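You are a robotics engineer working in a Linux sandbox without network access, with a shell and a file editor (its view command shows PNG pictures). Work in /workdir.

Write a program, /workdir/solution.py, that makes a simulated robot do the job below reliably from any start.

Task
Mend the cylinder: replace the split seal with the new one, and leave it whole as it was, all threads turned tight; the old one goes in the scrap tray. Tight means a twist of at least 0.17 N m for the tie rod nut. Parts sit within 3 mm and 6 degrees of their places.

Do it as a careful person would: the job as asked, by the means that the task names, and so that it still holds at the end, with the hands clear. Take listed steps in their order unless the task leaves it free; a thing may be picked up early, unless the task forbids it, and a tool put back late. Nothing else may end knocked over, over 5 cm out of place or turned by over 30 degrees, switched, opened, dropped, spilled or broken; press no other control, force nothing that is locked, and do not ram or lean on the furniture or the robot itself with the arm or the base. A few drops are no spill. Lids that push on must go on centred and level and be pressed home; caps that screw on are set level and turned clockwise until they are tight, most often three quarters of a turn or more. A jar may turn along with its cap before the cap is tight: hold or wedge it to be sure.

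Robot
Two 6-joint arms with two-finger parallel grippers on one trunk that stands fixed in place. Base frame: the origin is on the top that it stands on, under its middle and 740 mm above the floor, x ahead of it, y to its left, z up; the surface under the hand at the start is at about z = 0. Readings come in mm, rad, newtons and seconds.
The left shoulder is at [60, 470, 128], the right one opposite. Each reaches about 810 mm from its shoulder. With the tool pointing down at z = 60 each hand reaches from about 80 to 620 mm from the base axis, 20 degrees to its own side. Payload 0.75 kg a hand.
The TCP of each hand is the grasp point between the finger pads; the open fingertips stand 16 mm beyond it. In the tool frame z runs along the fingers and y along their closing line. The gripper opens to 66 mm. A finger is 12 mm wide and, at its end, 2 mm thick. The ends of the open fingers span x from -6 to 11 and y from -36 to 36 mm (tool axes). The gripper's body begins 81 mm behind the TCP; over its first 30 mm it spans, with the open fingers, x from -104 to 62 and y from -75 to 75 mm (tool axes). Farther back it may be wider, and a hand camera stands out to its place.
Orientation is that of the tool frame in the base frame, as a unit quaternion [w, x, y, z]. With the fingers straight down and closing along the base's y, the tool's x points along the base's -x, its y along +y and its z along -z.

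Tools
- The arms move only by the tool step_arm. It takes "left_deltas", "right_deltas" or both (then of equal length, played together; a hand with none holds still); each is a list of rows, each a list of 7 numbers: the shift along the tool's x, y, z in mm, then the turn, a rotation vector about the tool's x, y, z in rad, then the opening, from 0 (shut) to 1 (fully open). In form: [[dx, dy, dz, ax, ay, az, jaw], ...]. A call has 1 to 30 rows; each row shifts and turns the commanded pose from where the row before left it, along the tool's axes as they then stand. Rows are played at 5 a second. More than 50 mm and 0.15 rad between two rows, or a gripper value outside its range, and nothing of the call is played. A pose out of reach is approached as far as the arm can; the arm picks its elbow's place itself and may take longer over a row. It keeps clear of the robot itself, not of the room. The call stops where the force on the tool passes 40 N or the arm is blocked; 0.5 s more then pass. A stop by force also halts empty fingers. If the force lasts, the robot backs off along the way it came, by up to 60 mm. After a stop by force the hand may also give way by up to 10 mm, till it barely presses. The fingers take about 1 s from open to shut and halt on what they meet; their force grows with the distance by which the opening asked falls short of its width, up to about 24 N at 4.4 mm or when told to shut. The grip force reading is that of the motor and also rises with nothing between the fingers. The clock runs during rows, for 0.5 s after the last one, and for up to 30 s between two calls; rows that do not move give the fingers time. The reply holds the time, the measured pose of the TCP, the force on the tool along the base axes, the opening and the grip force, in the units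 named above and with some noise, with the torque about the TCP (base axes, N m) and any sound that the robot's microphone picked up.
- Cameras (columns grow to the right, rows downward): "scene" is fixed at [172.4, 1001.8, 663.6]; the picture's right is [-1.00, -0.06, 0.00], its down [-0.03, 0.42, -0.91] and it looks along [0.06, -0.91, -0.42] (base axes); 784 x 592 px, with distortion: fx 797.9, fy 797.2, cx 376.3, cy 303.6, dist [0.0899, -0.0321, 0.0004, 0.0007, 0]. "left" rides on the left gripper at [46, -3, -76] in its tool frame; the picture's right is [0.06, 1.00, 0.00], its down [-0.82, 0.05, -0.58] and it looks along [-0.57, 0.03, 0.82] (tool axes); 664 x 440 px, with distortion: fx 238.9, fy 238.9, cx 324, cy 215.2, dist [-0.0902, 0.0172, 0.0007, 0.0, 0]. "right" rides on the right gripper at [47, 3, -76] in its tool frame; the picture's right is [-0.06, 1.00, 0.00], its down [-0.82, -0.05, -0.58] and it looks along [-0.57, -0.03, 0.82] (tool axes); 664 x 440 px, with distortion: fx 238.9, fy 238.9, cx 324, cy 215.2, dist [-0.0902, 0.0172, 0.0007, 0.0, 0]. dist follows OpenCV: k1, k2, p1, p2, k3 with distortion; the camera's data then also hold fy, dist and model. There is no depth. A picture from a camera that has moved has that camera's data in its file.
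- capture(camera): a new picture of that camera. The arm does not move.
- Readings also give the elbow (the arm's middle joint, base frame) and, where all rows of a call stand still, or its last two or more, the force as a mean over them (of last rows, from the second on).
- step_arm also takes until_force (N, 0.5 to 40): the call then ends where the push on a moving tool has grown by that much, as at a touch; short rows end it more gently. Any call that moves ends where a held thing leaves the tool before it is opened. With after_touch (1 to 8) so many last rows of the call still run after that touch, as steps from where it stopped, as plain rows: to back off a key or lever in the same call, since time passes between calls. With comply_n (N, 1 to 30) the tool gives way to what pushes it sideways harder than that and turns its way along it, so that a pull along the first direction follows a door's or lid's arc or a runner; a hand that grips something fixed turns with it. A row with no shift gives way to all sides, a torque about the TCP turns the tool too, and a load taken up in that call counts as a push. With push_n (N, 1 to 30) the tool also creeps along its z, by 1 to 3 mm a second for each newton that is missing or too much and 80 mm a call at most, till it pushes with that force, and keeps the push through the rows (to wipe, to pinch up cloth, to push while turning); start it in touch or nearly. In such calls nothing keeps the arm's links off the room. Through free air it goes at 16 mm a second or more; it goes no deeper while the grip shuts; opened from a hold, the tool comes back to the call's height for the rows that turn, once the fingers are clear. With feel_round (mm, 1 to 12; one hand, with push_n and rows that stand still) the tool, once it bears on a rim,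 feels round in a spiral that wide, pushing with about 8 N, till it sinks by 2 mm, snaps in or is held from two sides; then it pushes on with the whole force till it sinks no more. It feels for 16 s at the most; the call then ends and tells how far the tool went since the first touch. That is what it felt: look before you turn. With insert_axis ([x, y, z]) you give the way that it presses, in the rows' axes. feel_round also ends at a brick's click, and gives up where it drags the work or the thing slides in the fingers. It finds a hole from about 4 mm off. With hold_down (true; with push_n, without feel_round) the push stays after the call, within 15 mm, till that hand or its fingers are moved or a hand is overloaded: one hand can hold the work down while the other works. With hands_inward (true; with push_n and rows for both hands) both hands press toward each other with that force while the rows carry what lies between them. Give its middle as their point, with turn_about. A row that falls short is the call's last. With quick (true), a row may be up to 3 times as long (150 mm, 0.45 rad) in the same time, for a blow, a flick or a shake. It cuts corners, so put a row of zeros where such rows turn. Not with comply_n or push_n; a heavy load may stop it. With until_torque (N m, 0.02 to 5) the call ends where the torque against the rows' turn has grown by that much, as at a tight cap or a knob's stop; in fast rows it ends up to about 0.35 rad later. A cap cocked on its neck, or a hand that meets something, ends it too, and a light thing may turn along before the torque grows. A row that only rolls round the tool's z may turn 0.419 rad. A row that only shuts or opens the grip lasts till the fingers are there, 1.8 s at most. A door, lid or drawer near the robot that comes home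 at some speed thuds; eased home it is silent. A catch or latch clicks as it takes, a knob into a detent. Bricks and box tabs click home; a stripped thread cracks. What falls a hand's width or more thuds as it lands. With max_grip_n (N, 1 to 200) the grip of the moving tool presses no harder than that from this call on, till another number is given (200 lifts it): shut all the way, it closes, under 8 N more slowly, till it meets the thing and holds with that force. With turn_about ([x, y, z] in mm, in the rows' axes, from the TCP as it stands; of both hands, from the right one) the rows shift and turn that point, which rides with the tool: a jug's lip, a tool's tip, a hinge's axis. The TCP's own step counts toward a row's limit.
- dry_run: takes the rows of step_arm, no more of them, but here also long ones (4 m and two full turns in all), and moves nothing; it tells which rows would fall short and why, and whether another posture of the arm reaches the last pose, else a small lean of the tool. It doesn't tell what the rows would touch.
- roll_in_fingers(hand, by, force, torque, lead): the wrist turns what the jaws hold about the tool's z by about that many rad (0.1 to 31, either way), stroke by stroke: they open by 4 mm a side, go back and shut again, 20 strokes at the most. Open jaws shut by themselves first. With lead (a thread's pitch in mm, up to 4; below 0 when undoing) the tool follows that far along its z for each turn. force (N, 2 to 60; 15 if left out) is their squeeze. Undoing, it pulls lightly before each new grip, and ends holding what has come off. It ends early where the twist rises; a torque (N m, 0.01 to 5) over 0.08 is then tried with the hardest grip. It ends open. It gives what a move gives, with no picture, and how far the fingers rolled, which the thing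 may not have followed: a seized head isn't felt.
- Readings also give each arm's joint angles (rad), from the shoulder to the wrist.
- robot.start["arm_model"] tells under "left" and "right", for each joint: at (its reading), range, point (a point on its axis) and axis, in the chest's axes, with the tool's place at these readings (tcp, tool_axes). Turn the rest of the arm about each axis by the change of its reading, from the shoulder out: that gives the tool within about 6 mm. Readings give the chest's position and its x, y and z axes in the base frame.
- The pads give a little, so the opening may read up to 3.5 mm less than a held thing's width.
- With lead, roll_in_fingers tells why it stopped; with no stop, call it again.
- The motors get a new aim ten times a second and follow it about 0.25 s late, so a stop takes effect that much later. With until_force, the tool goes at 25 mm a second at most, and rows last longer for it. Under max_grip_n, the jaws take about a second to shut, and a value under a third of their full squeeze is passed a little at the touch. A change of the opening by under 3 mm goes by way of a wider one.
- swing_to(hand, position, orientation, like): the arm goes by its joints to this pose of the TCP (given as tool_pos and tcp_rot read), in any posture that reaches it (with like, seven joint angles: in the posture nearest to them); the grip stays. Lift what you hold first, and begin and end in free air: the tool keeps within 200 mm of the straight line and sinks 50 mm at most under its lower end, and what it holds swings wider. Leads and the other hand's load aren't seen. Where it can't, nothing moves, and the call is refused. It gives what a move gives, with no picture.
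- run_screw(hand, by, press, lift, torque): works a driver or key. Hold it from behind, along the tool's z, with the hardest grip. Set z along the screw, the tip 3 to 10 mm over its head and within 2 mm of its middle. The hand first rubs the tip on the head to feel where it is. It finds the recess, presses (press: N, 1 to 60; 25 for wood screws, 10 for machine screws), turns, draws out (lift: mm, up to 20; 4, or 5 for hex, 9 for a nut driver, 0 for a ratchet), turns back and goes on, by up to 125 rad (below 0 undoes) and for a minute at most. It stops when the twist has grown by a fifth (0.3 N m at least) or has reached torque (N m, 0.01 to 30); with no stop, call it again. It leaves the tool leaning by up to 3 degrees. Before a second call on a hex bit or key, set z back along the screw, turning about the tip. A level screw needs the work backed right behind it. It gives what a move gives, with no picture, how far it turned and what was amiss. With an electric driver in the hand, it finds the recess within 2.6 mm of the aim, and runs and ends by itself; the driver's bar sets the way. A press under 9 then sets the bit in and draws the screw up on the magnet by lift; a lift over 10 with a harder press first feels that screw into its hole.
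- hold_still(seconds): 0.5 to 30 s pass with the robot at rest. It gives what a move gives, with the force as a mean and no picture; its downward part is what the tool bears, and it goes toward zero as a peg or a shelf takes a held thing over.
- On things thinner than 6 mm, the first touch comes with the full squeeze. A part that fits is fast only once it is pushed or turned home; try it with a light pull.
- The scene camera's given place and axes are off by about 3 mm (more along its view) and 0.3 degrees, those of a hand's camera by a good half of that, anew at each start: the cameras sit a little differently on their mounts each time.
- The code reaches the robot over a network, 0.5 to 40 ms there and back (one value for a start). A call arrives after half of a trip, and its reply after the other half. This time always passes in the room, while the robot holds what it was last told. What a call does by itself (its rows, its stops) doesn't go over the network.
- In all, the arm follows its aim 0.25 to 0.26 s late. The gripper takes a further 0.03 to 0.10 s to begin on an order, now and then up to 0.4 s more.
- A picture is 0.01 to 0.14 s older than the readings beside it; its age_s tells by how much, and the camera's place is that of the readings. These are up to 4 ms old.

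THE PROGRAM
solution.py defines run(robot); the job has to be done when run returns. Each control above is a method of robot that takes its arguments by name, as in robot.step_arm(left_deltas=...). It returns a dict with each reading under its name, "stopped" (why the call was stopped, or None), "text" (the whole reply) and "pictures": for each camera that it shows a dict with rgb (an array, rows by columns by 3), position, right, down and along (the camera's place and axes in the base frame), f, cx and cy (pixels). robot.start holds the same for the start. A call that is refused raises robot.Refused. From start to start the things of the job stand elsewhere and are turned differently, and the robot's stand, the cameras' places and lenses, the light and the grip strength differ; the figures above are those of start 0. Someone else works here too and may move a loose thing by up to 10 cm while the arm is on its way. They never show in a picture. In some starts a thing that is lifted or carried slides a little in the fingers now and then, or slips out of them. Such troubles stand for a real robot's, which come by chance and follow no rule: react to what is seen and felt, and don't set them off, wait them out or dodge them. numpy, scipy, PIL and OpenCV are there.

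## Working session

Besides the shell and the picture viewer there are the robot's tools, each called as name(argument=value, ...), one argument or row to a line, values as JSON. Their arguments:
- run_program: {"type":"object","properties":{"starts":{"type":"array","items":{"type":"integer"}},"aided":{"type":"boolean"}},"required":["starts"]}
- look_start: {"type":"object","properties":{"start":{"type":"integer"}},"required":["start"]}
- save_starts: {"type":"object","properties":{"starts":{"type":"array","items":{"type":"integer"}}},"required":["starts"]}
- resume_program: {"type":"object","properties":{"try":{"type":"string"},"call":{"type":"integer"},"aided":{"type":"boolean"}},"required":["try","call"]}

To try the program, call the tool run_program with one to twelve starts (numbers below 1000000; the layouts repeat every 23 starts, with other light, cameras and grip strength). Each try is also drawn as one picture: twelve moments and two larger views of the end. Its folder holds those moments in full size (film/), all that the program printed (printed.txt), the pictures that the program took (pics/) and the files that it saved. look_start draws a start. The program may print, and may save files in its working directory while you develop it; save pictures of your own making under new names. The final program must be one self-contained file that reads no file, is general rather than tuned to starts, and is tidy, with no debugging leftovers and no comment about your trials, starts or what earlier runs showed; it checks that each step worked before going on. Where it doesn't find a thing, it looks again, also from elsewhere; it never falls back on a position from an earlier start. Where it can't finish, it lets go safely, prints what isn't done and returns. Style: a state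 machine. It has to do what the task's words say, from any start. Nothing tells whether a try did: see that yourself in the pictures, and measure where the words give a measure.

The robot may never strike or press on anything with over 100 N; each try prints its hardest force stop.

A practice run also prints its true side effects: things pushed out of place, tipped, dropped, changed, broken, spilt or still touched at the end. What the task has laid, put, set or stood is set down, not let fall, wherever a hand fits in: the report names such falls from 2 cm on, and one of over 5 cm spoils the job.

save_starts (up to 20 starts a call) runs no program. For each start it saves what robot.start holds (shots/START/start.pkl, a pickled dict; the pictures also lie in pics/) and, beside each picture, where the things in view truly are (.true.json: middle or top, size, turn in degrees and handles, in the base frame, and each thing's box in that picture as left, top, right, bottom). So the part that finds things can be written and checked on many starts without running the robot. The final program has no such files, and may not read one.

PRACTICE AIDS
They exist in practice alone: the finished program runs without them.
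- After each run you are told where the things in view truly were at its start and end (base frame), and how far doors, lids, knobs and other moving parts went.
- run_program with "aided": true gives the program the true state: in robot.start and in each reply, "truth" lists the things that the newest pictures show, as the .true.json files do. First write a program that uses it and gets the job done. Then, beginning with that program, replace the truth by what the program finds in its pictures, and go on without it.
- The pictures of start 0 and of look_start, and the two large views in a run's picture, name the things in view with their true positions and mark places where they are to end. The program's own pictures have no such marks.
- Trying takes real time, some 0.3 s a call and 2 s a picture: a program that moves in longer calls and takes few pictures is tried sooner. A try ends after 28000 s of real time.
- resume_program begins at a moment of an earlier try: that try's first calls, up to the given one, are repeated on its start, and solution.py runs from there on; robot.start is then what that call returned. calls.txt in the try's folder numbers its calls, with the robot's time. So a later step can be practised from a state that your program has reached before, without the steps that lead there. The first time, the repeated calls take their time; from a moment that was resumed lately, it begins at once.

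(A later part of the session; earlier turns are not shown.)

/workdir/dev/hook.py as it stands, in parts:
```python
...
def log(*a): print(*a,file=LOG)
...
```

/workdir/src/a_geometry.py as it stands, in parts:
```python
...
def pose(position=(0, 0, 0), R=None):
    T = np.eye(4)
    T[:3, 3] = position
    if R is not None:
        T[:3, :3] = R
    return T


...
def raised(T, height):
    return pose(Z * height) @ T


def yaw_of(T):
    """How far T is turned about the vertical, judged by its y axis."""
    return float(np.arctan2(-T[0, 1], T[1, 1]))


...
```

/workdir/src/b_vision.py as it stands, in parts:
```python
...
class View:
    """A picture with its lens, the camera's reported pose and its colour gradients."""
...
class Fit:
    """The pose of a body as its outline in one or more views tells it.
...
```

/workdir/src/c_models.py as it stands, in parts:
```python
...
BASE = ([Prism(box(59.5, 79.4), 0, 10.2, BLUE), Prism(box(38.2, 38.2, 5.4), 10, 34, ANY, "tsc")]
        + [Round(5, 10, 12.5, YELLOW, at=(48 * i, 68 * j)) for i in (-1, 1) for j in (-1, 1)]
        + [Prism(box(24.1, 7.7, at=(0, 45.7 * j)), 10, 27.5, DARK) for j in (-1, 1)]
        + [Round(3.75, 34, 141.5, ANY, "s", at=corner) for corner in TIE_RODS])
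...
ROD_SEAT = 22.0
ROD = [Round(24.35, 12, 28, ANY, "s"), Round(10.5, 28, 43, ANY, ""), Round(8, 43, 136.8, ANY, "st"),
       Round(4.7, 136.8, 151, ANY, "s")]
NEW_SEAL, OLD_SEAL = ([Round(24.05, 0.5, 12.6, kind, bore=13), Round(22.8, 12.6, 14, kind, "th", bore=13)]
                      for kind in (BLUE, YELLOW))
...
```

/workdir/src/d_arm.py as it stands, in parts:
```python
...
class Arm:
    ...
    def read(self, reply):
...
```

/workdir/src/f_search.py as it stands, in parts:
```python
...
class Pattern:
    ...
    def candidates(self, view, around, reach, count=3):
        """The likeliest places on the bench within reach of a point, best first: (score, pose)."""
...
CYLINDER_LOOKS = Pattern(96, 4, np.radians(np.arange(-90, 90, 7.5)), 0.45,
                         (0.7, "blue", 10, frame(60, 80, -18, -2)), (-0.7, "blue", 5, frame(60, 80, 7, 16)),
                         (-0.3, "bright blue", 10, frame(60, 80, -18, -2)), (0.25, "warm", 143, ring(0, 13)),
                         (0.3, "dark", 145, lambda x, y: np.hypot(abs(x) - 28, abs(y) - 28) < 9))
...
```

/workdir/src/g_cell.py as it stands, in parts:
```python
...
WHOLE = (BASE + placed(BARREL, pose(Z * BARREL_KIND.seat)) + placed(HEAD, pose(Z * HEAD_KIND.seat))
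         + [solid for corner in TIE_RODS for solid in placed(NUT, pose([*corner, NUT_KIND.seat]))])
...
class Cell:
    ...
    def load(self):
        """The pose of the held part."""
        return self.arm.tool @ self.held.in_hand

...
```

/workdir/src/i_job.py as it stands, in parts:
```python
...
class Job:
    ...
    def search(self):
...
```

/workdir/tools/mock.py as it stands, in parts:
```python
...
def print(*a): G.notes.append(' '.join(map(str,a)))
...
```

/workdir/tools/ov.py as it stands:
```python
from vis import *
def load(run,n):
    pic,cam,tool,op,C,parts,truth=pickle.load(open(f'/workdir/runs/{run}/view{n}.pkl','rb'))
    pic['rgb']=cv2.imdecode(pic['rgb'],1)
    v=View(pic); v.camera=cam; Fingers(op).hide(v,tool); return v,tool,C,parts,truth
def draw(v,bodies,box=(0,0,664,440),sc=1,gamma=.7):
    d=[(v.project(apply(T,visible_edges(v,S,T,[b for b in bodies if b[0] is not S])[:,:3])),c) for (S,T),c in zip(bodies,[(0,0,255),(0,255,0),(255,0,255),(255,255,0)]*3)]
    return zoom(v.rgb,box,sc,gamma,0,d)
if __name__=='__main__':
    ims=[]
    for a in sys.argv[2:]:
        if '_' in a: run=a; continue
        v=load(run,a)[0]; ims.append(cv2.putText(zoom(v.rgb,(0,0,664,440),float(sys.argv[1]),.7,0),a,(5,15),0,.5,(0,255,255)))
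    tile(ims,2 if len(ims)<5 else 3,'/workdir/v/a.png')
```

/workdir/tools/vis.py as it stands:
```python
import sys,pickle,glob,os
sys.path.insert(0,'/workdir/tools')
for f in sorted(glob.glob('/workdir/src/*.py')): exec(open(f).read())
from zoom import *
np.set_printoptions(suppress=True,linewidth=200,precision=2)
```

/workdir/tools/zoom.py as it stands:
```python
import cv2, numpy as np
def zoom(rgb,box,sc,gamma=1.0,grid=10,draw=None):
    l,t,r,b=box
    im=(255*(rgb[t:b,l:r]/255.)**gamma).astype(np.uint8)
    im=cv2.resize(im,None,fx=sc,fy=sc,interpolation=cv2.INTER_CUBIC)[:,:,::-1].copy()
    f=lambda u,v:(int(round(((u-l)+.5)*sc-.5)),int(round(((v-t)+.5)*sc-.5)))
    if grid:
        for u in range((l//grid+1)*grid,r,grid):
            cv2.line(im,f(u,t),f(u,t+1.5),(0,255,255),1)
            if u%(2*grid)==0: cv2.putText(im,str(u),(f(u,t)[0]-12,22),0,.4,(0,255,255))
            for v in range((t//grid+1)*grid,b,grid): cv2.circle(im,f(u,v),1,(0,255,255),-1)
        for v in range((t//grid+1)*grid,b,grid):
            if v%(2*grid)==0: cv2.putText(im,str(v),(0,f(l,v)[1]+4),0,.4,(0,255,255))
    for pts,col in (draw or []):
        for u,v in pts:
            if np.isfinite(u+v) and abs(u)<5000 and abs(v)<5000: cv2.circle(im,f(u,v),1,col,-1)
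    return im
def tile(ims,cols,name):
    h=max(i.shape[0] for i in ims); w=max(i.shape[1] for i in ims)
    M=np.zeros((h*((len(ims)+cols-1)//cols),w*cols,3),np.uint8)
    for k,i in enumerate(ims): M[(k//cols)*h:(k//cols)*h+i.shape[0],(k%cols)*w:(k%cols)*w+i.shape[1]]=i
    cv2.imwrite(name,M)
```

```bash
cd /workdir; head -30 runs/020_start23/log.txt | cut -c1-200; ls runs/020_start23 | head -20; ls runs/020_start23/pics | head; grep -h 'mounted \(barrel\|head\|new\)' runs/020_start*/log.txt runs/019*/log.txt | cut -c1-110; grep -h 'in tray' runs/020_start*/log.txt runs/019*/log.txt | cut -c1-160
```

```text
== SURVEY None call 0 t 0 cpu 0
  cylinder False False [([243.0, 0.0], [22.0, 174.0], -90.0, 0)]
  cylinder [263.8  15.5   0. ] 2.4868173877220916 [([243.0, 0.0], [22.0, 174.0], -90.0, 0)]
  sight 7 l 0.76/349 fix [-1.  10.   6.1 -0.7 -0.  -0. ] at [227.6 394.1 307.4]
  sight 9 l 0.90/390 fix [ 6.5  2.4 -3.8 -0.   0.5 -0. ] at [236.5 215.1 285.6]
  sight 11 l 0.80/399 fix [ 4.   1.4 -2.8 -0.5  0.1 -0. ] at [234.2  44.4 275.3]
  sight 14 r 0.70/343 fix [24.5 16.5  3.   2.9 -2.3 -3.2] at [ 253.4 -400.1  301.6]
  sight 16 r 0.82/398 fix [ 4.9  1.2 -0.5 -0.2  0.1  0.8] at [ 234.  -242.8  286.3]
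  sight 18 r 0.87/417 fix [-1.9  0.4  3.2 -0.1  0.   0.5] at [225.3 -73.3 281.1]
  standing new seal True 0.73/83 [124.1 -75.1  -0.1  -0.    0. ] [([122.0, -71.0], [0.0, 14.0], -128.0, 0)] None
  tray True [ 271. -176.    0.  -55.    0.] [([262.0, -176.0], [0.0, 22.0], -56.0, 0)]
== UNSCREW nut 1 call 19 t 47.8 cpu 61
  travel l 20 21 [269.8  29.2 205. ] heading -62 q [1.13, 0.52, 0.91, -0.02, 1.73, 0.05] miss [-0.7 -3.2 -3.2]
  sight 22 l 0.81/376 fix [ 1.3  0.4 -0.3 -0.4  0.1  0.1] at [270.3  26.4 201.5]
  sight 24 l 0.81/401 fix [-0.2 -0.2 -0.1  0.   0.   0. ] at [270.9  29.5 168.5]
  settle True 4 [-0.8  0.7 -1.2  0.1 -0.1  0.4]
  move 29 z 159.0 miss [ 0.5  0.9 -0.4 -0.1  0.  -0.1] F [ 1.7 -4.5  4.6]
  settle True 1 [-0.3 -0.3  0.9 -0.4  0.3 -0.1]
  roll 34 -5.70 5.69 M -0.03 w 21.1 g 33.4 [290.2  45.4 161.4]
  roll 39 -5.70 5.68 M -0.01 w 20.8 g 33.3 [290.   45.1 162.8]
  roll 44 -5.70 5.69 M -0.06 w 21.1 g 33.0 [290.   45.3 163.5]
  roll 49 -5.70 5.68 M -0.04 w 21.2 g 33.1 [289.9  46.2 164.9]
  roll 54 -5.70 5.68 M -0.03 w 21.2 g 33.1 [290.   45.8 166. ]
  roll 59 -5.70 5.69 M -0.06 w 20.9 g 33.0 [289.9  45.6 167.5]
  roll 64 -5.70 5.69 M 0.02 w 21.1 g 33.0 [290.2  45.5 168.6]
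  take 66 21.1 33.4 [ 0.9  0.  12.6]
  move 67 z 179.6 miss [-0.  -0.   0.5 -0.1 -0.  -0. ] F [-6.3 14.4 -6.1]
== LIFT nut 1 call 67 t 159.5 cpu 62
  move 68 z 195.6 miss [-0.2  0.7  1.3 -0.1 -0.   0. ] F [-6.6 16.6 -7.1]
  sight 69 l 0.97/37 0.84/289 fix [ 0.4 -0.7 -0.7 -0.   0.1  0. ] at [269.7  30.  196.2] load [269.8  29.5 167.7   2.5   0.3] slid [-0.5  0.1 -1.2 -0.   0.1  0. ] [([271.0, 28.0], [167.0, 190.0], 26.0
calls.txt
film
film.png
log.txt
pics
printed.txt
replies.txt
solution.py
state0.pkl
state121.pkl
state123.pkl
state131.pkl
state175.pkl
state177.pkl
state185.pkl
state19.pkl
state233.pkl
state235.pkl
state243.pkl
state255.pkl
000_left.json
000_left.png
000_right.json
000_right.png
000_scene.json
000_scene.png
004_scene.json
004_scene.png
007_left.json
007_left.png
  mounted new seal 0.80/153 [ 0.5  0.   0.1 -0.5 -0.6 -0. ] [([243.0, 0.0], [50.0, 64.0], 135.0, 0)] [([243.0,
  mounted barrel 0.85/224 [ 0.2  0.1  0.   0.2 -0.1 -0. ] [([243.0, 0.0], [34.0, 114.0], -91.0, 0)] [([243.0, 
  mounted head 0.75/320 [ 0.1 -0.5 -0.4 -0.1 -0.1  0.8] [([237.0, 0.0], [110.0, 149.0], -90.0, 0)] [([243.0, 0
  mounted new seal 0.87/155 [0.5 0.3 0.1 0.4 0.3 0. ] [([243.0, 1.0], [50.0, 64.0], -145.0, 0)] [([243.0, 0.0]
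  mounted barrel 0.81/220 [-0.1  0.2 -0.2  0.  -0.1  0. ] [([243.0, 0.0], [34.0, 114.0], -90.0, 0)] [([243.0, 
  mounted head 0.75/322 [ 0.1 -0.4 -0.4 -0.2  0.1  0.9] [([237.0, 0.0], [110.0, 149.0], -90.0, 0)] [([243.0, 0
  mounted new seal 0.77/149 [-0.4 -0.7  0.1  0.6  0.4 -0. ] [([242.0, -101.0], [50.0, 64.0], 123.0, 0)] [([243
  mounted barrel 0.76/228 [-0.   0.1 -0.3 -0.  -0.1  0. ] [([243.0, -100.0], [34.0, 114.0], -90.0, 0)] [([243.
  mounted head 0.86/324 [-0.1  0.1 -0.1  0.2  0.1  0.4] [([237.0, -100.0], [110.0, 149.0], -89.0, 0)] [([243.0
  mounted new seal 0.77/152 [ 0.1 -0.2  0.1 -0.2 -0.2 -0. ] [([243.0, -1.0], [50.0, 64.0], -50.0, 0)] [([243.0
  mounted barrel 0.81/229 [ 0.2  0.1 -0.4  0.2  0.  -0. ] [([243.0, 0.0], [34.0, 114.0], -90.0, 0)] [([243.0, 
  mounted head 0.81/319 [ 0.  -0.4 -0.3 -0.5 -0.1  0.3] [([237.0, -1.0], [110.0, 149.0], -90.0, 0)] [([243.0, 
  mounted new seal 0.81/152 [ 0.5 -0.3  0.1 -0.6 -0.5 -0. ] [([244.0, -1.0], [50.0, 64.0], 63.0, 0)] [([243.0,
  mounted barrel 0.85/224 [ 0.1 -0.1  0.   0.1 -0.2 -0. ] [([243.0, 0.0], [34.0, 114.0], -90.0, 0)] [([243.0, 
  mounted head 0.78/315 [ 0.1 -0.4 -0.4 -0.   0.   0.7] [([237.0, 0.0], [110.0, 149.0], -90.0, 0)] [([243.0, 0
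  mounted new seal 0.86/155 [ 0.5  0.   0.1  0.6  0.8 -0. ] [([244.0, -100.0], [50.0, 64.0], -145.0, 0)] [([24
  mounted barrel 0.78/223 [-0.   0.3 -0.4 -0.1 -0.   0. ] [([243.0, -100.0], [34.0, 114.0], -90.0, 0)] [([243.
  mounted head 0.82/314 [-0.1  0.2 -0.1  0.1 -0.   0.6] [([237.0, -100.0], [110.0, 149.0], -89.0, 0)] [([243.0
  mounted new seal 0.86/153 [-0.  -0.5  0.1  0.3  0.9 -0. ] [([243.0, -101.0], [50.0, 64.0], -123.0, 0)] [([24
  mounted barrel 0.77/223 [-0.1  0.2 -0.5 -0.   0.   0. ] [([243.0, -100.0], [34.0, 114.0], -89.0, 0)] [([243.
  mounted head 0.86/316 [-0.1  0.2 -0.2  0.2  0.1  0.1] [([237.0, -100.0], [110.0, 149.0], -90.0, 0)] [([243.0
  mounted new seal 0.82/153 [ 0.  -0.   0.1  0.6  0.8 -0. ] [([243.0, -100.0], [50.0, 64.0], 9.0, 0)] [([243.0
  mounted barrel 0.77/220 [ 0.1  0.3 -0.4 -0.  -0.1  0. ] [([243.0, -100.0], [34.0, 114.0], -90.0, 0)] [([243.
  mounted head 0.85/309 [-0.1  0.1 -0.2  0.2  0.2 -0. ] [([237.0, -100.0], [110.0, 149.0], -90.0, 0)] [([243.0
  mounted new seal 0.79/153 [ 0.4  0.2  0.2  0.6  0.4 -0. ] [([243.0, -100.0], [50.0, 64.0], 58.0, 0)] [([243.
  mounted barrel 0.76/198 [-0.   0.1 -0.8 -0.1 -0.2  0. ] [([243.0, -100.0], [34.0, 114.0], -90.0, 0)] [([243.
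  mounted head 0.86/313 [-0.2  0.2 -0.3  0.2  0.3  0.4] [([237.0, -100.0], [110.0, 149.0], -89.0, 0)] [([243.0
  mounted new seal 0.81/148 [-0.1  0.5  0.2  0.1  1.  -0. ] [([243.0, -100.0], [50.0, 64.0], 180.0, 0)] [([243
  mounted barrel 0.68/226 [ 0.1  0.4 -0.5 -0.2 -0.   0. ] [([243.0, -100.0], [34.0, 114.0], -91.0, 0)] [([243.
  mounted head 0.80/344 [ 0.4  0.4 -0.8  0.5 -0.7 -0. ] [([237.0, -100.0], [110.0, 149.0], -90.0, 0)] [([243.0
  mounted new seal 0.81/156 [ 0.8  0.2  0.3 -0.4 -0.6 -0. ] [([244.0, 0.0], [50.0, 64.0], -53.0, 0)] [([243.0,
  mounted barrel 0.89/225 [ 0.2 -0.1  0.2  0.  -0.1 -0. ] [([243.0, 0.0], [34.0, 114.0], -90.0, 0)] [([243.0, 
  mounted head 0.79/301 [-0.1 -0.3 -0.3  0.2  0.   0.1] [([237.0, -1.0], [110.0, 149.0], -90.0, 0)] [([243.0, 
  mounted new seal 0.79/156 [ 0.1 -0.1  0.1  0.5  0.6 -0. ] [([243.0, -100.0], [50.0, 64.0], -131.0, 0)] [([24
  mounted barrel 0.74/223 [ 0.   0.2 -0.4 -0.2 -0.   0. ] [([243.0, -100.0], [34.0, 114.0], -90.0, 0)] [([243.
  mounted head 0.81/351 [ 0.2  0.2 -0.4  0.2 -0.1  0. ] [([237.0, -100.0], [110.0, 149.0], -90.0, 0)] [([243.0
  in tray True 0.69/135 [([243.0, -291.0], [4.0, 18.0], 86.0, 0)] [([243.0, -290.0], [0.0, 22.0], -90.0, 0)]
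  in tray True 0.61/135 [([302.0, -148.0], [4.0, 18.0], 135.0, 0)] [([286.0, -146.0], [0.0, 22.0], 92.0, 0)]
  in tray True 0.80/135 [([205.0, -346.0], [4.0, 18.0], 74.0, 0)] [([206.0, -347.0], [0.0, 22.0], 132.0, 0)]
  in tray True 0.81/129 [([265.0, -178.0], [4.0, 18.0], 149.0, 0)] [([262.0, -176.0], [0.0, 22.0], -56.0, 0)]
  in tray True 0.77/136 [([243.0, -290.0], [4.0, 18.0], 88.0, 0)] [([243.0, -290.0], [0.0, 22.0], -90.0, 0)]
  in tray False 0.28/127 [([132.0, -159.0], [-5.0, 63.0], -107.0, 88)] [([181.0, -182.0], [0.0, 22.0], 7.0, 0)]
  in tray True 0.83/130 [([242.0, -382.0], [4.0, 18.0], 60.0, 0)] [([243.0, -390.0], [0.0, 22.0], -90.0, 0)]
  in tray True 0.77/133 [([228.0, -342.0], [4.0, 18.0], 72.0, 0)] [([230.0, -348.0], [0.0, 22.0], -153.0, 0)]
  in tray True 0.63/130 [([211.0, -298.0], [4.0, 18.0], -94.0, 0)] [([209.0, -294.0], [0.0, 22.0], 169.0, 0)]
  in tray True 0.79/135 [([209.0, -313.0], [4.0, 18.0], 89.0, 0)] [([203.0, -309.0], [0.0, 22.0], -122.0, 0)]
  in tray True 0.62/136 [([245.0, -390.0], [4.0, 18.0], -104.0, 0)] [([243.0, -390.0], [0.0, 22.0], -90.0, 0)]
  in tray True 0.71/134 [([239.0, -386.0], [4.0, 18.0], 59.0, 0)] [([243.0, -390.0], [0.0, 22.0], -90.0, 0)]
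  in tray True 0.81/135 [([258.0, -175.0], [4.0, 18.0], -92.0, 0)] [([262.0, -176.0], [0.0, 22.0], -56.0, 0)]
  in tray True 0.66/132 [([241.0, -391.0], [4.0, 18.0], 74.0, 0)] [([243.0, -390.0], [0.0, 22.0], -90.0, 0)]
```

```bash
cd /workdir/tools; cat > t8.py <<'E'
from vis import *
import json
from PIL import Image
def scene(run,name='004_scene'):
    j=json.load(open(f'/workdir/runs/{run}/pics/{name}.json')); j['rgb']=np.array(Image.open(f'/workdir/runs/{run}/pics/{name}.png').convert('RGB')); return View(j)
if __name__=='__main__':
  for run in sorted(glob.glob('/workdir/runs/020_start*')):
    run=os.path.basename(run); v=scene(run); out=[]
    for score,guess in CYLINDER_LOOKS.candidates(v,np.array([280,0]),450)[:2]:
        fit=Fit([v],WHOLE,guess,[8,8,3,.004,.004,.1],search=8); out.append('%.2f %s %.0f -> %.2f %s %.0f'%(score,guess[:2,3],np.degrees(yaw_of(guess)),fit.support,fit.pose[:3,3].round(),np.degrees(yaw_of(fit.pose))))
    print(run,out)
E
python3 t8.py
```

```text
020_start10 ['0.72 [234.  14.] -0 -> 0.81 [244.   4.  -5.] 0', '0.39 [30. -6.] 23 -> 0.11 [33. -6. -3.] 22']
020_start11 ['0.88 [250. -10.] -0 -> 0.85 [249. -10.   0.] 0', '0.40 [142. -82.] -60 -> 0.14 [139. -81.  -0.] -64']
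020_start2 ['0.86 [ 230. -102.] -0 -> 0.88 [241. -97.  -4.] -0', '0.45 [166. 258.] -23 -> 0.15 [158. 256.  -0.] -19']
020_start23 ['0.40 [234. -54.] -30 -> 0.07 [228. -53.   1.] -31', '0.32 [ -78. -222.] -38 -> 0.10 [ -85. -217.   -0.] -37']
020_start3 ['0.92 [234.   2.] -0 -> 0.87 [237.   8.  -4.] -0', '0.31 [ 214. -322.] -15 -> 0.13 [ 212. -325.    0.] -13']
020_start4 ['0.90 [230.   6.] -0 -> 0.85 [241.   0.  -6.] 0', '0.38 [  58. -106.] -30 -> 0.07 [  59. -110.    1.] -30']
020_start47 ['0.89 [242. -90.] -0 -> 0.80 [246. -97.  -3.] -0', '0.41 [  26. -190.] -0 -> 0.08 [  31. -194.    1.] 1']
020_start5 ['0.95 [242. -94.] -0 -> 0.87 [ 246. -104.   -3.] 0', '0.40 [  90. -314.] -75 -> 0.12 [  92. -315.    0.] -72']
020_start6 ['0.91 [246. -98.] -0 -> 0.86 [251. -95.   1.] -0', '0.49 [-22. 330.] 23 -> 0.12 [-28. 329.  -0.] 19']
020_start7 ['0.81 [238. -90.] -0 -> 0.86 [245. -98.  -5.] -0', '0.46 [  62. -322.] -15 -> 0.14 [  59. -321.   -0.] -18']
020_start8 ['0.92 [234. -86.] -0 -> 0.84 [240. -99.  -5.] 0', '0.39 [  70. -294.] -60 -> 0.09 [  70. -287.   -1.] -62']
020_start9 ['0.92 [ 234. -106.] -0 -> 0.84 [ 240. -103.   -2.] 0', '0.47 [-30. 326.] 23 -> 0.16 [-37. 317.  -1.] 20']
```

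View /workdir/runs/020_start23/pics/004_scene.png

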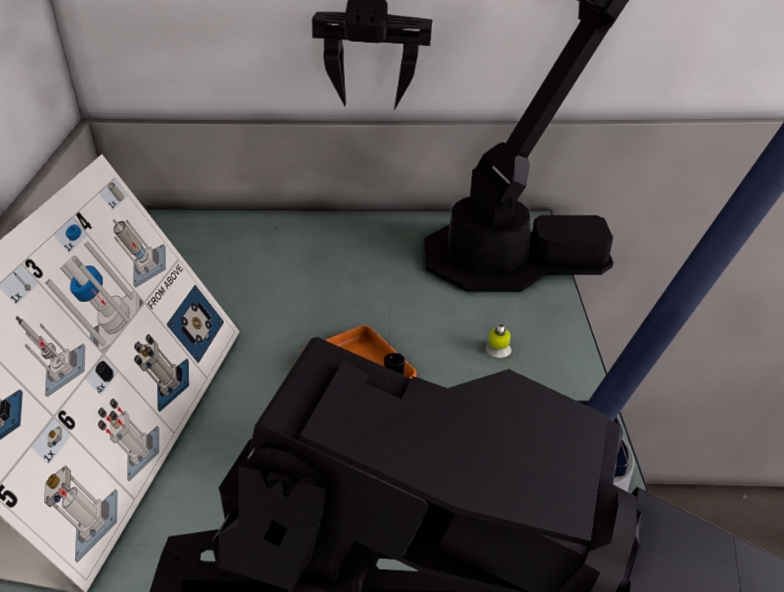

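```bash
cd /workdir/tools; cat > t9.py <<'E'
from t8 import *
for run in sorted(glob.glob('/workdir/runs/020_start*'))+sorted(glob.glob('/workdir/runs/018_start*')):
    run=os.path.basename(run); out=[]
    for nm in ('000_scene','004_scene'):
      try: v=scene(run,nm)
      except Exception as e: continue
      for score,guess in CYLINDER_LOOKS.candidates(v,np.array([280,0]),450)[:1]:
        fit=Fit([v],WHOLE,guess,[8,8,3,.004,.004,.1],search=8); out.append('%.2f -> %.2f %s %.0f'%(score,fit.support,fit.pose[:3,3].round(),np.degrees(yaw_of(fit.pose))))
    print(run,v.camera[:3,3].round(),out)
E
python3 t9.py
```

```text
020_start10 [-314.  559.  366.] ['0.73 -> 0.81 [244.   4.  -5.] 0', '0.72 -> 0.81 [244.   4.  -5.] 0']
020_start11 [-526.  592.  801.] ['0.88 -> 0.85 [249. -10.   0.] 0', '0.88 -> 0.85 [249. -10.   0.] 0']
020_start2 [-398. -390.  841.] ['0.86 -> 0.89 [241. -97.  -4.] -0', '0.86 -> 0.88 [241. -97.  -4.] -0']
020_start23 [218. 595. 687.] ['0.93 -> 0.88 [235.   0.   0.] -0', '0.40 -> 0.07 [228. -53.   1.] -31']
020_start3 [ -87. -249. 1025.] ['0.92 -> 0.86 [237.   8.  -4.] -0', '0.92 -> 0.87 [237.   8.  -4.] -0']
020_start4 [-260.  231.  796.] ['0.91 -> 0.85 [241.   0.  -6.] 0', '0.90 -> 0.85 [241.   0.  -6.] 0']
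020_start47 [-220.  584.  875.] ['0.90 -> 0.81 [246. -97.  -3.] -0', '0.89 -> 0.80 [246. -97.  -3.] -0']
020_start5 [-45. 579. 954.] ['0.95 -> 0.87 [ 246. -104.   -3.] 0', '0.95 -> 0.87 [ 246. -104.   -3.] 0']
020_start6 [-154. -431.  967.] ['0.90 -> 0.86 [251. -95.   1.] -0', '0.91 -> 0.86 [251. -95.   1.] -0']
020_start7 [-275.  522.  918.] ['0.81 -> 0.85 [245. -98.  -5.] -0', '0.81 -> 0.86 [245. -98.  -5.] -0']
020_start8 [-161.  603.  876.] ['0.93 -> 0.83 [240. -99.  -5.] 0', '0.92 -> 0.84 [240. -99.  -5.] 0']
020_start9 [-198. -375. 1007.] ['0.92 -> 0.83 [ 240. -103.   -2.] 0', '0.92 -> 0.84 [ 240. -103.   -2.] 0']
018_start24 [-212.  710.  743.] ['0.86 -> 0.82 [ 247. -104.   -3.] 0', '0.86 -> 0.82 [ 247. -104.   -3.] -0']
018_start25 [-368. -429.  846.] ['0.91 -> 0.86 [ 235. -100.   -5.] -0', '0.91 -> 0.86 [ 235. -100.   -5.] -0']
018_start26 [  7. 476. 893.] ['0.79 -> 0.80 [242.  -2.  -1.] 0', '0.89 -> 0.87 [242.  -2.  -1.] -0']
018_start27 [-261.  134.  840.] ['0.98 -> 0.88 [237.   3.  -6.] -0', '0.96 -> 0.87 [237.   3.  -6.] -0']
018_start28 [-251.  581.  847.] ['0.83 -> 0.80 [ 249. -101.   -4.] 0', '0.83 -> 0.80 [ 249. -101.   -4.] -0']
018_start29 [152. 590. 962.] ['0.92 -> 0.89 [ 238. -102.    0.] -0', '0.92 -> 0.89 [ 238. -102.    0.] -0']
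018_start30 [-109.  518.  985.] ['0.89 -> 0.85 [ 244. -106.   -3.] -0', '0.89 -> 0.85 [ 244. -106.   -4.] -0']
018_start31 [-184.  684.  774.] ['0.86 -> 0.83 [ 247. -102.   -4.] 0', '0.85 -> 0.84 [ 246. -102.   -4.] 0']
018_start32 [-45. 597. 939.] ['0.87 -> 0.84 [ 248. -101.   -1.] 0', '0.87 -> 0.83 [ 248. -101.   -1.] 0']
018_start33 [-282.  756.  908.] ['0.87 -> 0.82 [247.  -2.  -6.] -0', '0.87 -> 0.82 [247.  -2.  -6.] -0']
018_start34 [-338.  304.  650.] ['0.92 -> 0.83 [253.   2.  -5.] 0', '0.90 -> 0.83 [253.   2.  -5.] 0']
```

```bash
cd /workdir/tools; cat > t10.py <<'E'
from ov import *
import re
for run in sorted(glob.glob('/workdir/runs/020_start*'))+sorted(glob.glob('/workdir/runs/019_start*')):
    L=open(run+'/log.txt').read().split('== LIFT split')[1].split('\n==')[0]; ns=re.findall(r'sight (\d+)',L); run=os.path.basename(run)
    out=[]
    for n in ns[:2]:
        v,tool,C,parts,truth=load(run,n); T=[p[2] for p in parts if p[0]=='split seal'][0]; rise=T[2,3]-50
        oth=[(OLD_SEAL,T),(BASE,C)]
        a=Fit([v],ROD,raised(C,ROD_SEAT),[1,1,1,.01,.01,.001],oth,search=3); b=Fit([v],ROD,T@pose(Z*(ROD_SEAT-50)),[1,1,1,.01,.01,.001],oth,search=3)
        out.append('%s rise %.0f stay %.2f/%d along %.2f/%d'%(n,rise,a.support,a.count,b.support,b.count))
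    print(run,out)
E
python3 t10.py; python3 ov.py 1 020_start4 309 311 020_start3 $(grep -A6 '== LIFT split' ../runs/020_start3/log.txt | grep -o 'sight [0-9]*' | cut -d' ' -f2 | head -2)
```

```text
020_start10 ['320 rise 14 stay 0.75/147 along 0.22/92', '322 rise 62 stay 0.78/90 along 0.20/182']
020_start11 ['308 rise 13 stay 0.75/91 along 0.56/113', '310 rise 65 stay 0.75/79 along 0.28/156']
020_start2 ['310 rise 14 stay 0.65/103 along 0.45/100', '312 rise 64 stay 0.50/109 along 0.38/196']
020_start23 ['311 rise 12 stay 0.38/138 along 0.31/159', '313 rise 65 stay 0.70/100 along 0.12/174']
020_start3 ['308 rise 10 stay 0.68/93 along 0.53/163', '310 rise 66 stay 0.64/70 along 0.08/181']
020_start4 ['309 rise 5 stay 0.65/158 along 0.49/178', '311 rise 63 stay 0.29/69 along 0.62/175']
020_start47 ['303 rise 13 stay 0.32/111 along 0.48/163', '305 rise 64 stay 0.68/92 along 0.40/173']
020_start5 ['302 rise 12 stay 0.47/92 along 0.30/103', '304 rise 66 stay 0.65/106 along 0.34/191']
020_start6 ['298 rise 15 stay 0.54/85 along 0.58/128', '300 rise 65 stay 0.67/73 along 0.41/172']
020_start7 ['308 rise 13 stay 0.78/146 along 0.38/107', '310 rise 63 stay 0.67/70 along 0.39/173']
020_start8 ['306 rise 13 stay 0.33/88 along 0.49/152', '308 rise 65 stay 0.56/71 along 0.20/172']
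020_start9 ['316 rise 11 stay 0.42/147 along 0.25/118', '318 rise 65 stay 0.58/109 along 0.44/186']
019_start0 ['321 rise 9 stay 0.77/93 along 0.51/105', '323 rise 63 stay 0.82/71 along 0.16/171']
019_start24 ['298 rise 8 stay 0.41/125 along 0.58/142', '300 rise 65 stay 0.73/70 along 0.41/180']
```

```bash
cd /workdir; grep -A16 '== FIT nut.* call 569' runs/020_start6/log.txt | cut -c1-270 | sed 's/fix \[[^]]*\]//'; grep -A14 '== FIT nut.* call 508' runs/020_start11/log.txt | cut -c1-270| sed 's/fix \[[^]]*\]//'; python3 - <<'E'
import re,glob
import numpy as np
R=[]
for f in sorted(glob.glob('/workdir/runs/0[12][90]_start*/log.txt')):
    for blk in open(f).read().split('\n== ')[1:]:
        if blk.startswith('FIT nut') and 'FAILED' not in blk:
            s=[l for l in blk.split('\n') if l.startswith('  sight')]
            m=re.search(r'at \[([^]]*)\] load \[([^]]*)\].*\[\(\[([^]]*)\], \[([^]]*)\], [^,]*, (\d+)',s[-1])
            at=np.array(m[1].split(),float); ld=np.array(m[2].split(),float); t=np.array(m[3].split(','),float); z=float(m[4].split(',')[0])
            R.append((f.split('/')[3][4:],len(s),round(np.linalg.norm(at[:2]-ld[:2]),1),round(at[2]-z,1),ld[2],z,int(m[5])))
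print('run, sights, foot off axis, tool-over-foot, est z, true z, tilt'); print(*R,sep=' ')
E
```

```text
== FIT nut 3 call 569 t 979.0 cpu 110
  travel r 569 570 [214.9 -72.6 196.8] heading 68 q [1.19, 0.23, 1.39, 0.05, 1.53, -0.01] miss [-1.3  0.7 -6. ]
  sight 571 r 1.00/32 0.83/367  at [213.4 -72.2 190.9] load [ 213.9  -72.3  163.2 -162.4    1.1] slid [ 0.5 -0.   0.8  0.  -0.1  0. ] [([214.0, -71.0], [162.0, 185.0], -147.0, 3)]
  sight 573 r 1.00/32 0.82/359  at [216.2 -72.8 172.7] load [ 216.3  -72.7  145.  -162.1    0.4] slid [-0.  -0.   0.1  0.   0.   0. ] [([217.0, -72.0], [143.0, 167.0], -147.0, 3)]
  settle True 2 [ 0.2  0.  -2.3  0.1  0.2 -0.3]
  move 576 z 161.7 miss [-0.4 -0.1  7.   0.5 -0.1  0. ] F [ 1.9  4.6 18.6]
  sight 578 r 1.00/33 0.79/351  at [215.4 -71.1 171.6] load [ 215.2  -72.1  144.4 -162.3    1.1] slid [ 0.8 -0.1 -0.4  0.1  0.3  0. ] [([216.0, -71.0], [141.0, 167.0], -148.0, 7)]
  settle True 1 [ 0.1  0.2 -0.9 -0.8 -0.2  0.1]
  move 580 z 161.3 miss [-0.1  0.2  8.   0.9 -0.4  0.2] F [ 4.2 12.8  8.7]
  sight 582 r 0.94/33 0.80/353  at [216.  -71.3 176.6] load [ 215.5  -72.4  149.3 -162.5    0.2] slid [ 0.9 -0.   0.1  0.2  0.2 -0. ] [([216.0, -71.0], [145.0, 171.0], -148.0, 8)]
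  settle False 6 [ 0.3  0.5  0.1  0.2  0.3 -0. ]
  move 589 z 161.3 miss [-0.4  2.3  8.6  0.9 -0.3  0.2] F [ 1.9  5.2 20.1]
  sight 591 r 0.94/33 0.78/347  at [216.3 -68.8 172.7] load [ 215.   -71.8  145.2 -162.3    0.7] slid [1.9 0.1 0.2 0.  0.3 0. ] [([216.0, -70.0], [138.0, 169.0], -149.0, 18)]
  settle True 5 [ 0.3 -0.5 -0.7 -0.2 -0.  -0. ]
  move 597 z 161.5 miss [ 0.2  1.9  8.   0.9 -0.3  0.1] F [ 2.5  7.5 18.9]
  sight 599 r 0.88/34 0.78/354  at [215.8 -69.2 176.2] load [ 214.5  -72.6  149.1 -162.3    0.4] slid [ 0.6 -0.1 -0.4  0.   0.2 -0. ] [([215.0, -71.0], [142.0, 174.0], -150.0, 22)]
  settle True 3 [ 0.   0.1  1.6  0.  -0.1 -0. ]
== FIT nut 2 call 508 t 866.8 cpu 105
  travel r 508 509 [215.4 -27.  197.3] heading 69 q [1.23, 0.37, 1.15, 0.03, 1.59, 0.04] miss [ 0.2 -0.3  1. ]
  sight 510 r 1.00/35 0.84/364  at [215.1 -27.9 198. ] load [ 215.3  -28.8  170.5 -165.5    1.1] slid [-0.1 -0.   0.2  0.  -0.1 -0. ] [([216.0, -28.0], [170.0, 193.0], -146.0, 1)]
  sight 512 r 1.00/35 0.79/372  at [214.7 -27.9 174.9] load [ 214.5  -29.   147.4 -165.6    0.5] slid [ 0. -0.  0.  0.  0.  0.] [([215.0, -28.0], [147.0, 169.0], -146.0, 1)]
  settle False 6 [ 0.4  0.9 -0.6 -0.5 -0.1  0.1]
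   ! 519 ['stopped in row 4 (right hand): the force on the tool passed its limit at 40 N (the readings are from after the stop); the commanded pose is now the me']
  move 519 z 161.5 miss [-0.3 -0.2  7.3 -0.8  0.1  0.2] F [1.9 5.5 2.6]
   PRINT fit: stopped in row 4 (right hand): the force on the tool passed its limit at 40 N (the readings are from after the stop); the commanded pose is now the measured one
   FAILED -> RECOVER
== RECOVER nut 2 call 519 t 881.5 cpu 106
== LIFT nut 2 call 520 t 882.2 cpu 106
  move 521 z 193.5 miss [-0.   1.1 -2.  -0.5  0.   0.1] F [-1.5 -2.4 -6.9]
  sight 522 r 0.82/34 0.83/364  at [215.2 -26.  191.4] load [ 214.6  -27.8  164.8 -165.4    0.7] slid [ 0.7  0.1 -0.9  0.1  0.3  0. ] [([216.0, -26.0], [162.0, 187.0], -147.0, 6)]
== FIT nut 2 call 522 t 884.0 cpu 106
  travel r 522 523 [215.7 -26.6 196.7] heading 69 q [1.22, 0.39, 1.14, 0.06, 1.59, 0.03] miss [ 1.2  1.9 -0.2]
run, sights, foot off axis, tool-over-foot, est z, true z, tilt
('start0', 3, np.float64(0.4), np.float64(28.3), np.float64(140.0), 139.0, 0) ('start0', 3, np.float64(0.2), np.float64(23.8), np.float64(138.7), 139.0, 0) ('start0', 3, np.float64(0.9), np.float64(22.9), np.float64(138.8), 139.0, 0) ('start0', 3, np.float64(0.5), np.float64(28.4), np.float64(140.3), 139.0, 0) ('start24', 3, np.float64(0.1), np.float64(25.6), np.float64(139.2), 139.0, 0) ('start24', 3, np.float64(0.3), np.float64(23.9), np.float64(138.6), 139.0, 0) ('start24', 3, np.float64(0.2), np.float64(25.8), np.float64(139.1), 139.0, 0) ('start24', 3, np.float64(0.1), np.float64(24.9), np.float64(138.8), 139.0, 0) ('start10', 3, np.float64(0.4), np.float64(27.2), np.float64(139.5), 139.0, 0) ('start10', 3, np.float64(0.9), np.float64(29.5), np.float64(140.1), 139.0, 0) ('start11', 3, np.float64(0.1), np.float64(26.2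), np.float64(139.5), 139.0, 0) ('start11', 6, np.float64(6.2), np.float64(27.5), np.float64(139.5), 139.0, 0) ('start11', 3, np.float64(0.9), np.float64(26.7), np.float64(138.9), 139.0, 0) ('start11', 3, np.float64(0.3), np.float64(28.1), np.float64(139.7), 139.0, 0) ('start2', 3, np.float64(0.4), np.float64(27.6), np.float64(139.5), 139.0, 0) ('start2', 3, np.float64(0.9), np.float64(23.8), np.float64(138.9), 139.0, 0) ('start2', 3, np.float64(0.1), np.float64(25.5), np.float64(139.9), 139.0, 0) ('start2', 3, np.float64(0.1), np.float64(27.9), np.float64(139.8), 139.0, 0) ('start23', 3, np.float64(0.1), np.float64(29.7), np.float64(139.8), 139.0, 0) ('start23', 3, np.float64(0.3), np.float64(28.1), np.float64(139.5), 139.0, 0) ('start23', 3, np.float64(0.2), np.float64(28.0), np.float64(139.5), 139.0, 0) ('start23', 3, np.float64(0.6), np.float64(27.9), np.float64(140.2), 139.0, 0) ('start3', 3, np.float64(0.1), np.float64(26.8), np.float64(139.8), 139.0, 0) ('start3', 3, np.float64(1.5), np.float64(25.5), np.float64(139.5), 139.0, 0) ('start3', 4, np.float64(0.6), np.float64(23.8), np.float64(139.2), 139.0, 0) ('start3', 3, np.float64(0.4), np.float64(26.5), np.float64(140.2), 139.0, 0) ('start47', 3, np.float64(2.1), np.float64(26.4), np.float64(139.6), 139.0, 0) ('start47', 3, np.float64(0.4), np.float64(26.5), np.float64(138.6), 139.0, 0) ('start47', 3, np.float64(0.5), np.float64(28.1), np.float64(139.5), 139.0, 0) ('start47', 3, np.float64(1.3), np.float64(24.0), np.float64(139.4), 139.0, 0) ('start5', 3, np.float64(0.4), np.float64(27.7), np.float64(139.7), 139.0, 0) ('start5', 3, np.float64(1.1), np.float64(25.8), np.float64(140.3), 138.0, 8) ('start5', 3, np.float64(1.0), np.float64(27.8), np.float64(139.6), 139.0, 0) ('start5', 3, np.float64(1.1), np.float64(27.4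), np.float64(139.8), 139.0, 0) ('start6', 3, np.float64(0.4), np.float64(27.8), np.float64(139.6), 139.0, 0) ('start6', 3, np.float64(0.3), np.float64(26.4), np.float64(138.5), 139.0, 0) ('start8', 3, np.float64(0.9), np.float64(25.3), np.float64(138.6), 139.0, 0) ('start8', 3, np.float64(0.6), np.float64(26.9), np.float64(139.0), 139.0, 0) ('start8', 3, np.float64(0.4), np.float64(25.3), np.float64(138.9), 139.0, 0) ('start8', 3, np.float64(0.9), np.float64(26.0), np.float64(139.2), 139.0, 0) ('start9', 3, np.float64(1.0), np.float64(28.1), np.float64(139.1), 139.0, 0) ('start9', 3, np.float64(0.6), np.float64(27.7), np.float64(138.4), 139.0, 0) ('start9', 3, np.float64(0.2), np.float64(24.9), np.float64(138.8), 139.0, 0) ('start9', 3, np.float64(0.2), np.float64(25.9), np.float64(138.5), 139.0, 0)
```

```bash
cd /workdir; python3 - <<'E'
import re,glob
for f in sorted(glob.glob('/workdir/runs/0[12][90]_start*/log.txt')):
    out=[]
    for blk in open(f).read().split('\n== ')[1:]:
        if blk.startswith('FIT') and not blk.startswith('FIT nut'):
            mv=re.findall(r'move \d+ z ([\d.]+) miss \[ *(\S+) +(\S+) +(\S+).*F \[ *\S+ +\S+ +([-\d.]+)',blk)
            out.append(blk.split()[1][:4]+':'+' '.join(f'{float(m[3]):.0f}/{float(m[4]):.0f}' for m in mv))
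    print(f.split('/')[3][4:],' | '.join(out))
E
```

```text
start3 
start0 new:-2/4 -3/4 -2/2 0/5 6/6 5/11 0/-8 | barr:-0/7 1/4 3/3 1/4 -1/2 5/17 0/-6 | head:-0/2 -0/-9 -2/3 -0/2 3/-1 5/13 4/-7
start24 new:0/4 -0/4 -1/3 -0/3 0/4 5/13 -3/-8 | barr:1/4 -1/4 0/4 0/4 0/4 4/15 1/-7 | head:-2/1 -2/-8 -1/3 -1/1 -0/3 4/16 4/-7
start10 new:2/3 0/3 2/4 -1/4 7/9 5/12 -0/-7 | barr:1/7 2/3 5/3 2/4 2/4 5/16 0/-4 | head:0/2 -1/-9 -2/3 -4/1 4/2 5/13 6/-5
start11 new:-2/5 -0/4 -1/4 -2/6 -1/3 5/8 -6/-8 | barr:-2/6 2/5 -0/4 3/5 2/5 4/15 3/-6 | head:3/1 -3/3 4/3 0/2 0/2 4/14 5/-5
start2 new:0/4 -2/4 0/4 0/3 2/4 5/7 -5/-7 | barr:0/5 1/5 0/4 -0/4 -1/5 4/17 -1/-8 | head:-3/2 -3/-11 2/4 -2/4 2/3 4/15 2/-9
start23 new:-2/5 -1/4 0/3 -1/3 1/6 5/10 -3/-6 | barr:-2/7 -0/2 3/4 -1/4 -0/4 5/12 -1/-6 | head:3/2 4/-7 0/2 1/-3 2/3 5/14 6/-7
start3 new:-0/5 -0/6 -0/6 -2/3 7/9 5/12 -2/-6 | barr:-3/6 -1/3 -1/4 1/4 2/4 5/14 2/-7 | head:0/2 1/-10 1/2 -0/4 0/3 4/14 3/-6
start4 new: | new: | new: | new: | new: | new: | new: | new:
start47 new:2/4 -0/4 -0/4 -2/4 0/4 5/8 -1/-7 | barr:-1/5 0/6 0/4 -2/4 0/4 4/18 0/-7 | head:-1/3 -3/-8 -1/3 1/4 0/3 4/15 4/-7
start5 new:-2/4 -1/5 -1/5 0/4 7/7 5/11 -4/-7 | barr:-1/5 0/5 1/5 -0/5 -1/5 4/15 1/-4 | head:-1/4 -2/-10 0/4 -0/3 -0/3 4/16 2/-8
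start6 new:-1/5 -2/3 -0/5 -1/3 7/5 5/9 -3/-7 | barr: | barr:0/5 -2/5 -1/4 -2/4 -2/4 4/19 -0/-8 | head:-2/3 -2/-10 -3/4 -0/0 -2/4 5/18 1/-8
start7 new: | new: | new: | new: | new: | new: | new: | new:
start8 new:0/4 -3/2 0/3 -3/3 0/4 5/11 1/-5 | barr:0/4 -0/4 -2/4 -2/4 0/3 4/16 1/-7 | head:-2/2 0/-8 -2/2 -2/1 -1/2 4/15 1/-7
start9 new:-2/4 -3/5 -0/5 -2/4 7/14 3/16 -5/-4 | barr:0/5 3/4 1/4 -0/6 0/4 4/17 1/-7 | head:-2/1 -5/-7 -1/4 -1/4 -1/3 5/18 2/-8
```

```bash
cd /workdir; grep -n -B9 -A14 '== FIT barrel' runs/020_start6/log.txt | cut -c1-280 | head -34; cat runs/020_start*/printed.txt | cut -c1-120 | sort | uniq -c | sort -rn | head -20
```

```text
233-  standing barrel True 0.98/208 [ 281.8 -566.3   -0.2 -111.5    0. ] [([285.0, -565.0], [0.0, 80.0], 159.0, 0)] None
234-  sight 371 r 0.00/0 fix [0. 0. 0. 0. 0. 0.] at [ 282.8 -566.7  103. ]
235-  standing barrel True 0.87/246 [ 281.6 -566.1    1.1 -111.5    0. ] [([285.0, -565.0], [0.0, 80.0], 159.0, 0)] None
236-  settle True 0 [-0.7  0.2 -2.5  0.2  0.3 -0.5]
237-  move 372 z 73.5 miss [ 0.  -0.1 -0.3  0.2 -0.2  0.1] F [1.5 0.7 6.2]
238-  settle True 0 [ 0.1 -0.1 -0.3  0.2 -0.2  0.1]
239-  take 374 55.3 32.9 [3.5 0.  9.6]
240-== LIFT barrel call 374 t 686.4 cpu 94
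241-  sight 376 r 0.66/232 0.00/0 fix [0. 0. 0. 0. 0. 0.] at [ 282.8 -566.6  112.3] load [ 281.2 -565.8   40.5 -111.6    0.5] slid [ 0.1  0.2 -0.3 -0.2 -0.2  0.1] [([284.0, -564.0], [39.0, 119.0], 159.0, 0)]
242:== FIT barrel call 376 t 688.2 cpu 95
243-  travel r 376 377 [243.1 -97.6 262.8] heading 90 q [1.06, 0.11, 1.35, 0.13, 1.57, -0.52] miss [ 1.5 -0.1 -8.8]
244-  sight 378 r 0.45/238 0.44/241 0.47/237 0.36/233 0.57/210 0.30/237 0.47/517 0.47/517 fix [0. 0. 0. 0. 0. 0.] at [244.6 -97.7 254. ] load [246.  -70.2 186.3  -3.   21.6] slid [-32.   -1.2  -0.1   1.5 -23.    2. ] [([244.0, -101.0], [175.0, 256.0], -90.0, 1)]
245-   PRINT fit: the cylinder is not seen as it should be
246-   FAILED -> RECOVER
247-== RECOVER barrel call 378 t 694.5 cpu 96
248-== LIFT barrel call 379 t 696.2 cpu 96
249-  sight 381 r 0.55/206 0.55/206 0.26/128 0.25/228 0.29/128 0.82/235 0.84/269 fix [ 0.   0.1 -0.1 -0.   0.  -0. ] at [244.5 -97.2 254.2] load [ 244.4 -100.8  175.1   -3.9    1.4] slid [32.1  1.3  7.5 -1.7 22.8  1.1] [([244.0, -100.0], [175.0, 257.0], -90.0, 1)]
250:== FIT barrel call 381 t 697.1 cpu 97
251-  travel r 381 382 [243.2 -98.3 270.2] heading 90 q [1.06, 0.11, 1.31, 0.13, 1.6, -0.52] miss [-0.2  2.  -3.5]
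252-  sight 383 r 0.83/236 0.85/268 fix [-0.1  0.  -0.  -0.   0.1  0. ] at [242.9 -96.3 266.6] load [242.4 -98.9 187.5  -3.6   0.7] slid [-0.1  0.1 -0.  -0.1 -0.1  0. ] [([242.0, -99.0], [188.0, 269.0], -90.0, 1)]
253-  sight 385 r 0.83/236 0.87/271 fix [-0.   0.1 -0.1  0.   0.   0. ] at [244.  -97.6 258.1] load [243.6 -99.5 179.   -3.7   0.2] slid [ 0.   0.  -0.1 -0.  -0.   0. ] [([244.0, -100.0], [180.0, 260.0], -90.0, 0)]
254-  settle True 0 [ 0.6  0.5 -1.  -0.1  0.2  0. ]
255-  move 386 z 241.1 miss [-0.2 -0.3  0.3 -0.1  0.1  0.1] F [ 6.8 12.6  5.4]
256-  move 387 z 191.1 miss [-1.   0.5 -1.8  0.  -0.1  0.1] F [2.3 2.2 5. ]
257-  sight 388 r 0.91/236 0.79/327 fix [ 0.3  0.  -0.  -0.1 -0.1  0. ] at [242.4 -97.6 189.2] load [242.6 -99.5 110.2  -3.6   0.2] slid [-0.   0.  -0.1 -0.  -0.1  0. ] [([242.0, -100.0], [111.0, 191.0], -90.0, 0)]
258-  settle True 0 [-0.4  0.5 -1.8  0.  -0.2  0.1]
259-  move 389 z 173.0 miss [ 0.7  0.5 -0.7 -0.2  0.2  0. ] F [1.4 0.8 3.7]
260-  move 390 z 149.0 miss [ 0.2  0.  -1.9 -0.2  0.1 -0. ] F [1.4 1.2 4.4]
261-  sight 391 r 0.87/222 0.85/392 fix [ 0.1 -0.3  0.1  0.   0.  -0.1] at [243.4 -98.3 147.2] load [ 243.1 -100.5   68.2   -3.8    0.2] slid [-0.1 -0.  -0.   0.  -0.1 -0. ] [([243.0, -101.0], [69.0, 149.0], -90.0, 0)]
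262-  settle True 0 [ 0.1 -0.5 -1.8 -0.1  0.2 -0.1]
263-  move 392 z 130.9 miss [-0.2  0.2 -1.8 -0.2  0.2  0.1] F [1.7 1.  4.5]
264-  move 393 z 107.9 miss [-0.2  0.2  4.4  0.2 -0.2  0.3] F [ 3.   2.  18.8]
      9 fit: the cylinder is not seen as it should be
      8 fit: the right hand has no free way to [239. -92. 209.]
      8 fit: the nut 3 does not go down past 11 mm over its seat
      8 The cylinder has its new seal and is whole and tight; the split seal is in the scrap tray.
      4 fit: the nut 2 does not go down past 11 mm over its seat
      2 give_up: there is no room to set the new seal down
      2 Not done: nut 3 (search), nut 3 (search), nut 4 (fetch), nut 1 (tighten), nut 2 (tighten), nut 3 (tighten), nut 4 (tight
      2 Not done: new seal (lift), barrel (fetch), head (fetch), nut 1 (fetch), nut 2 (fetch), nut 3 (fetch), nut 4 (fetch), nut
      1 the split seal is not seen in the tray
      1 lift: the nut 3 has left the fingers
      1 lift: stopped in row 7 (left hand): the held thing left the tool; the commanded pose is now the measured one
      1 fit: stopped in row 4 (right hand): the force on the tool passed its limit at 40 N (the readings are from after the stop
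```

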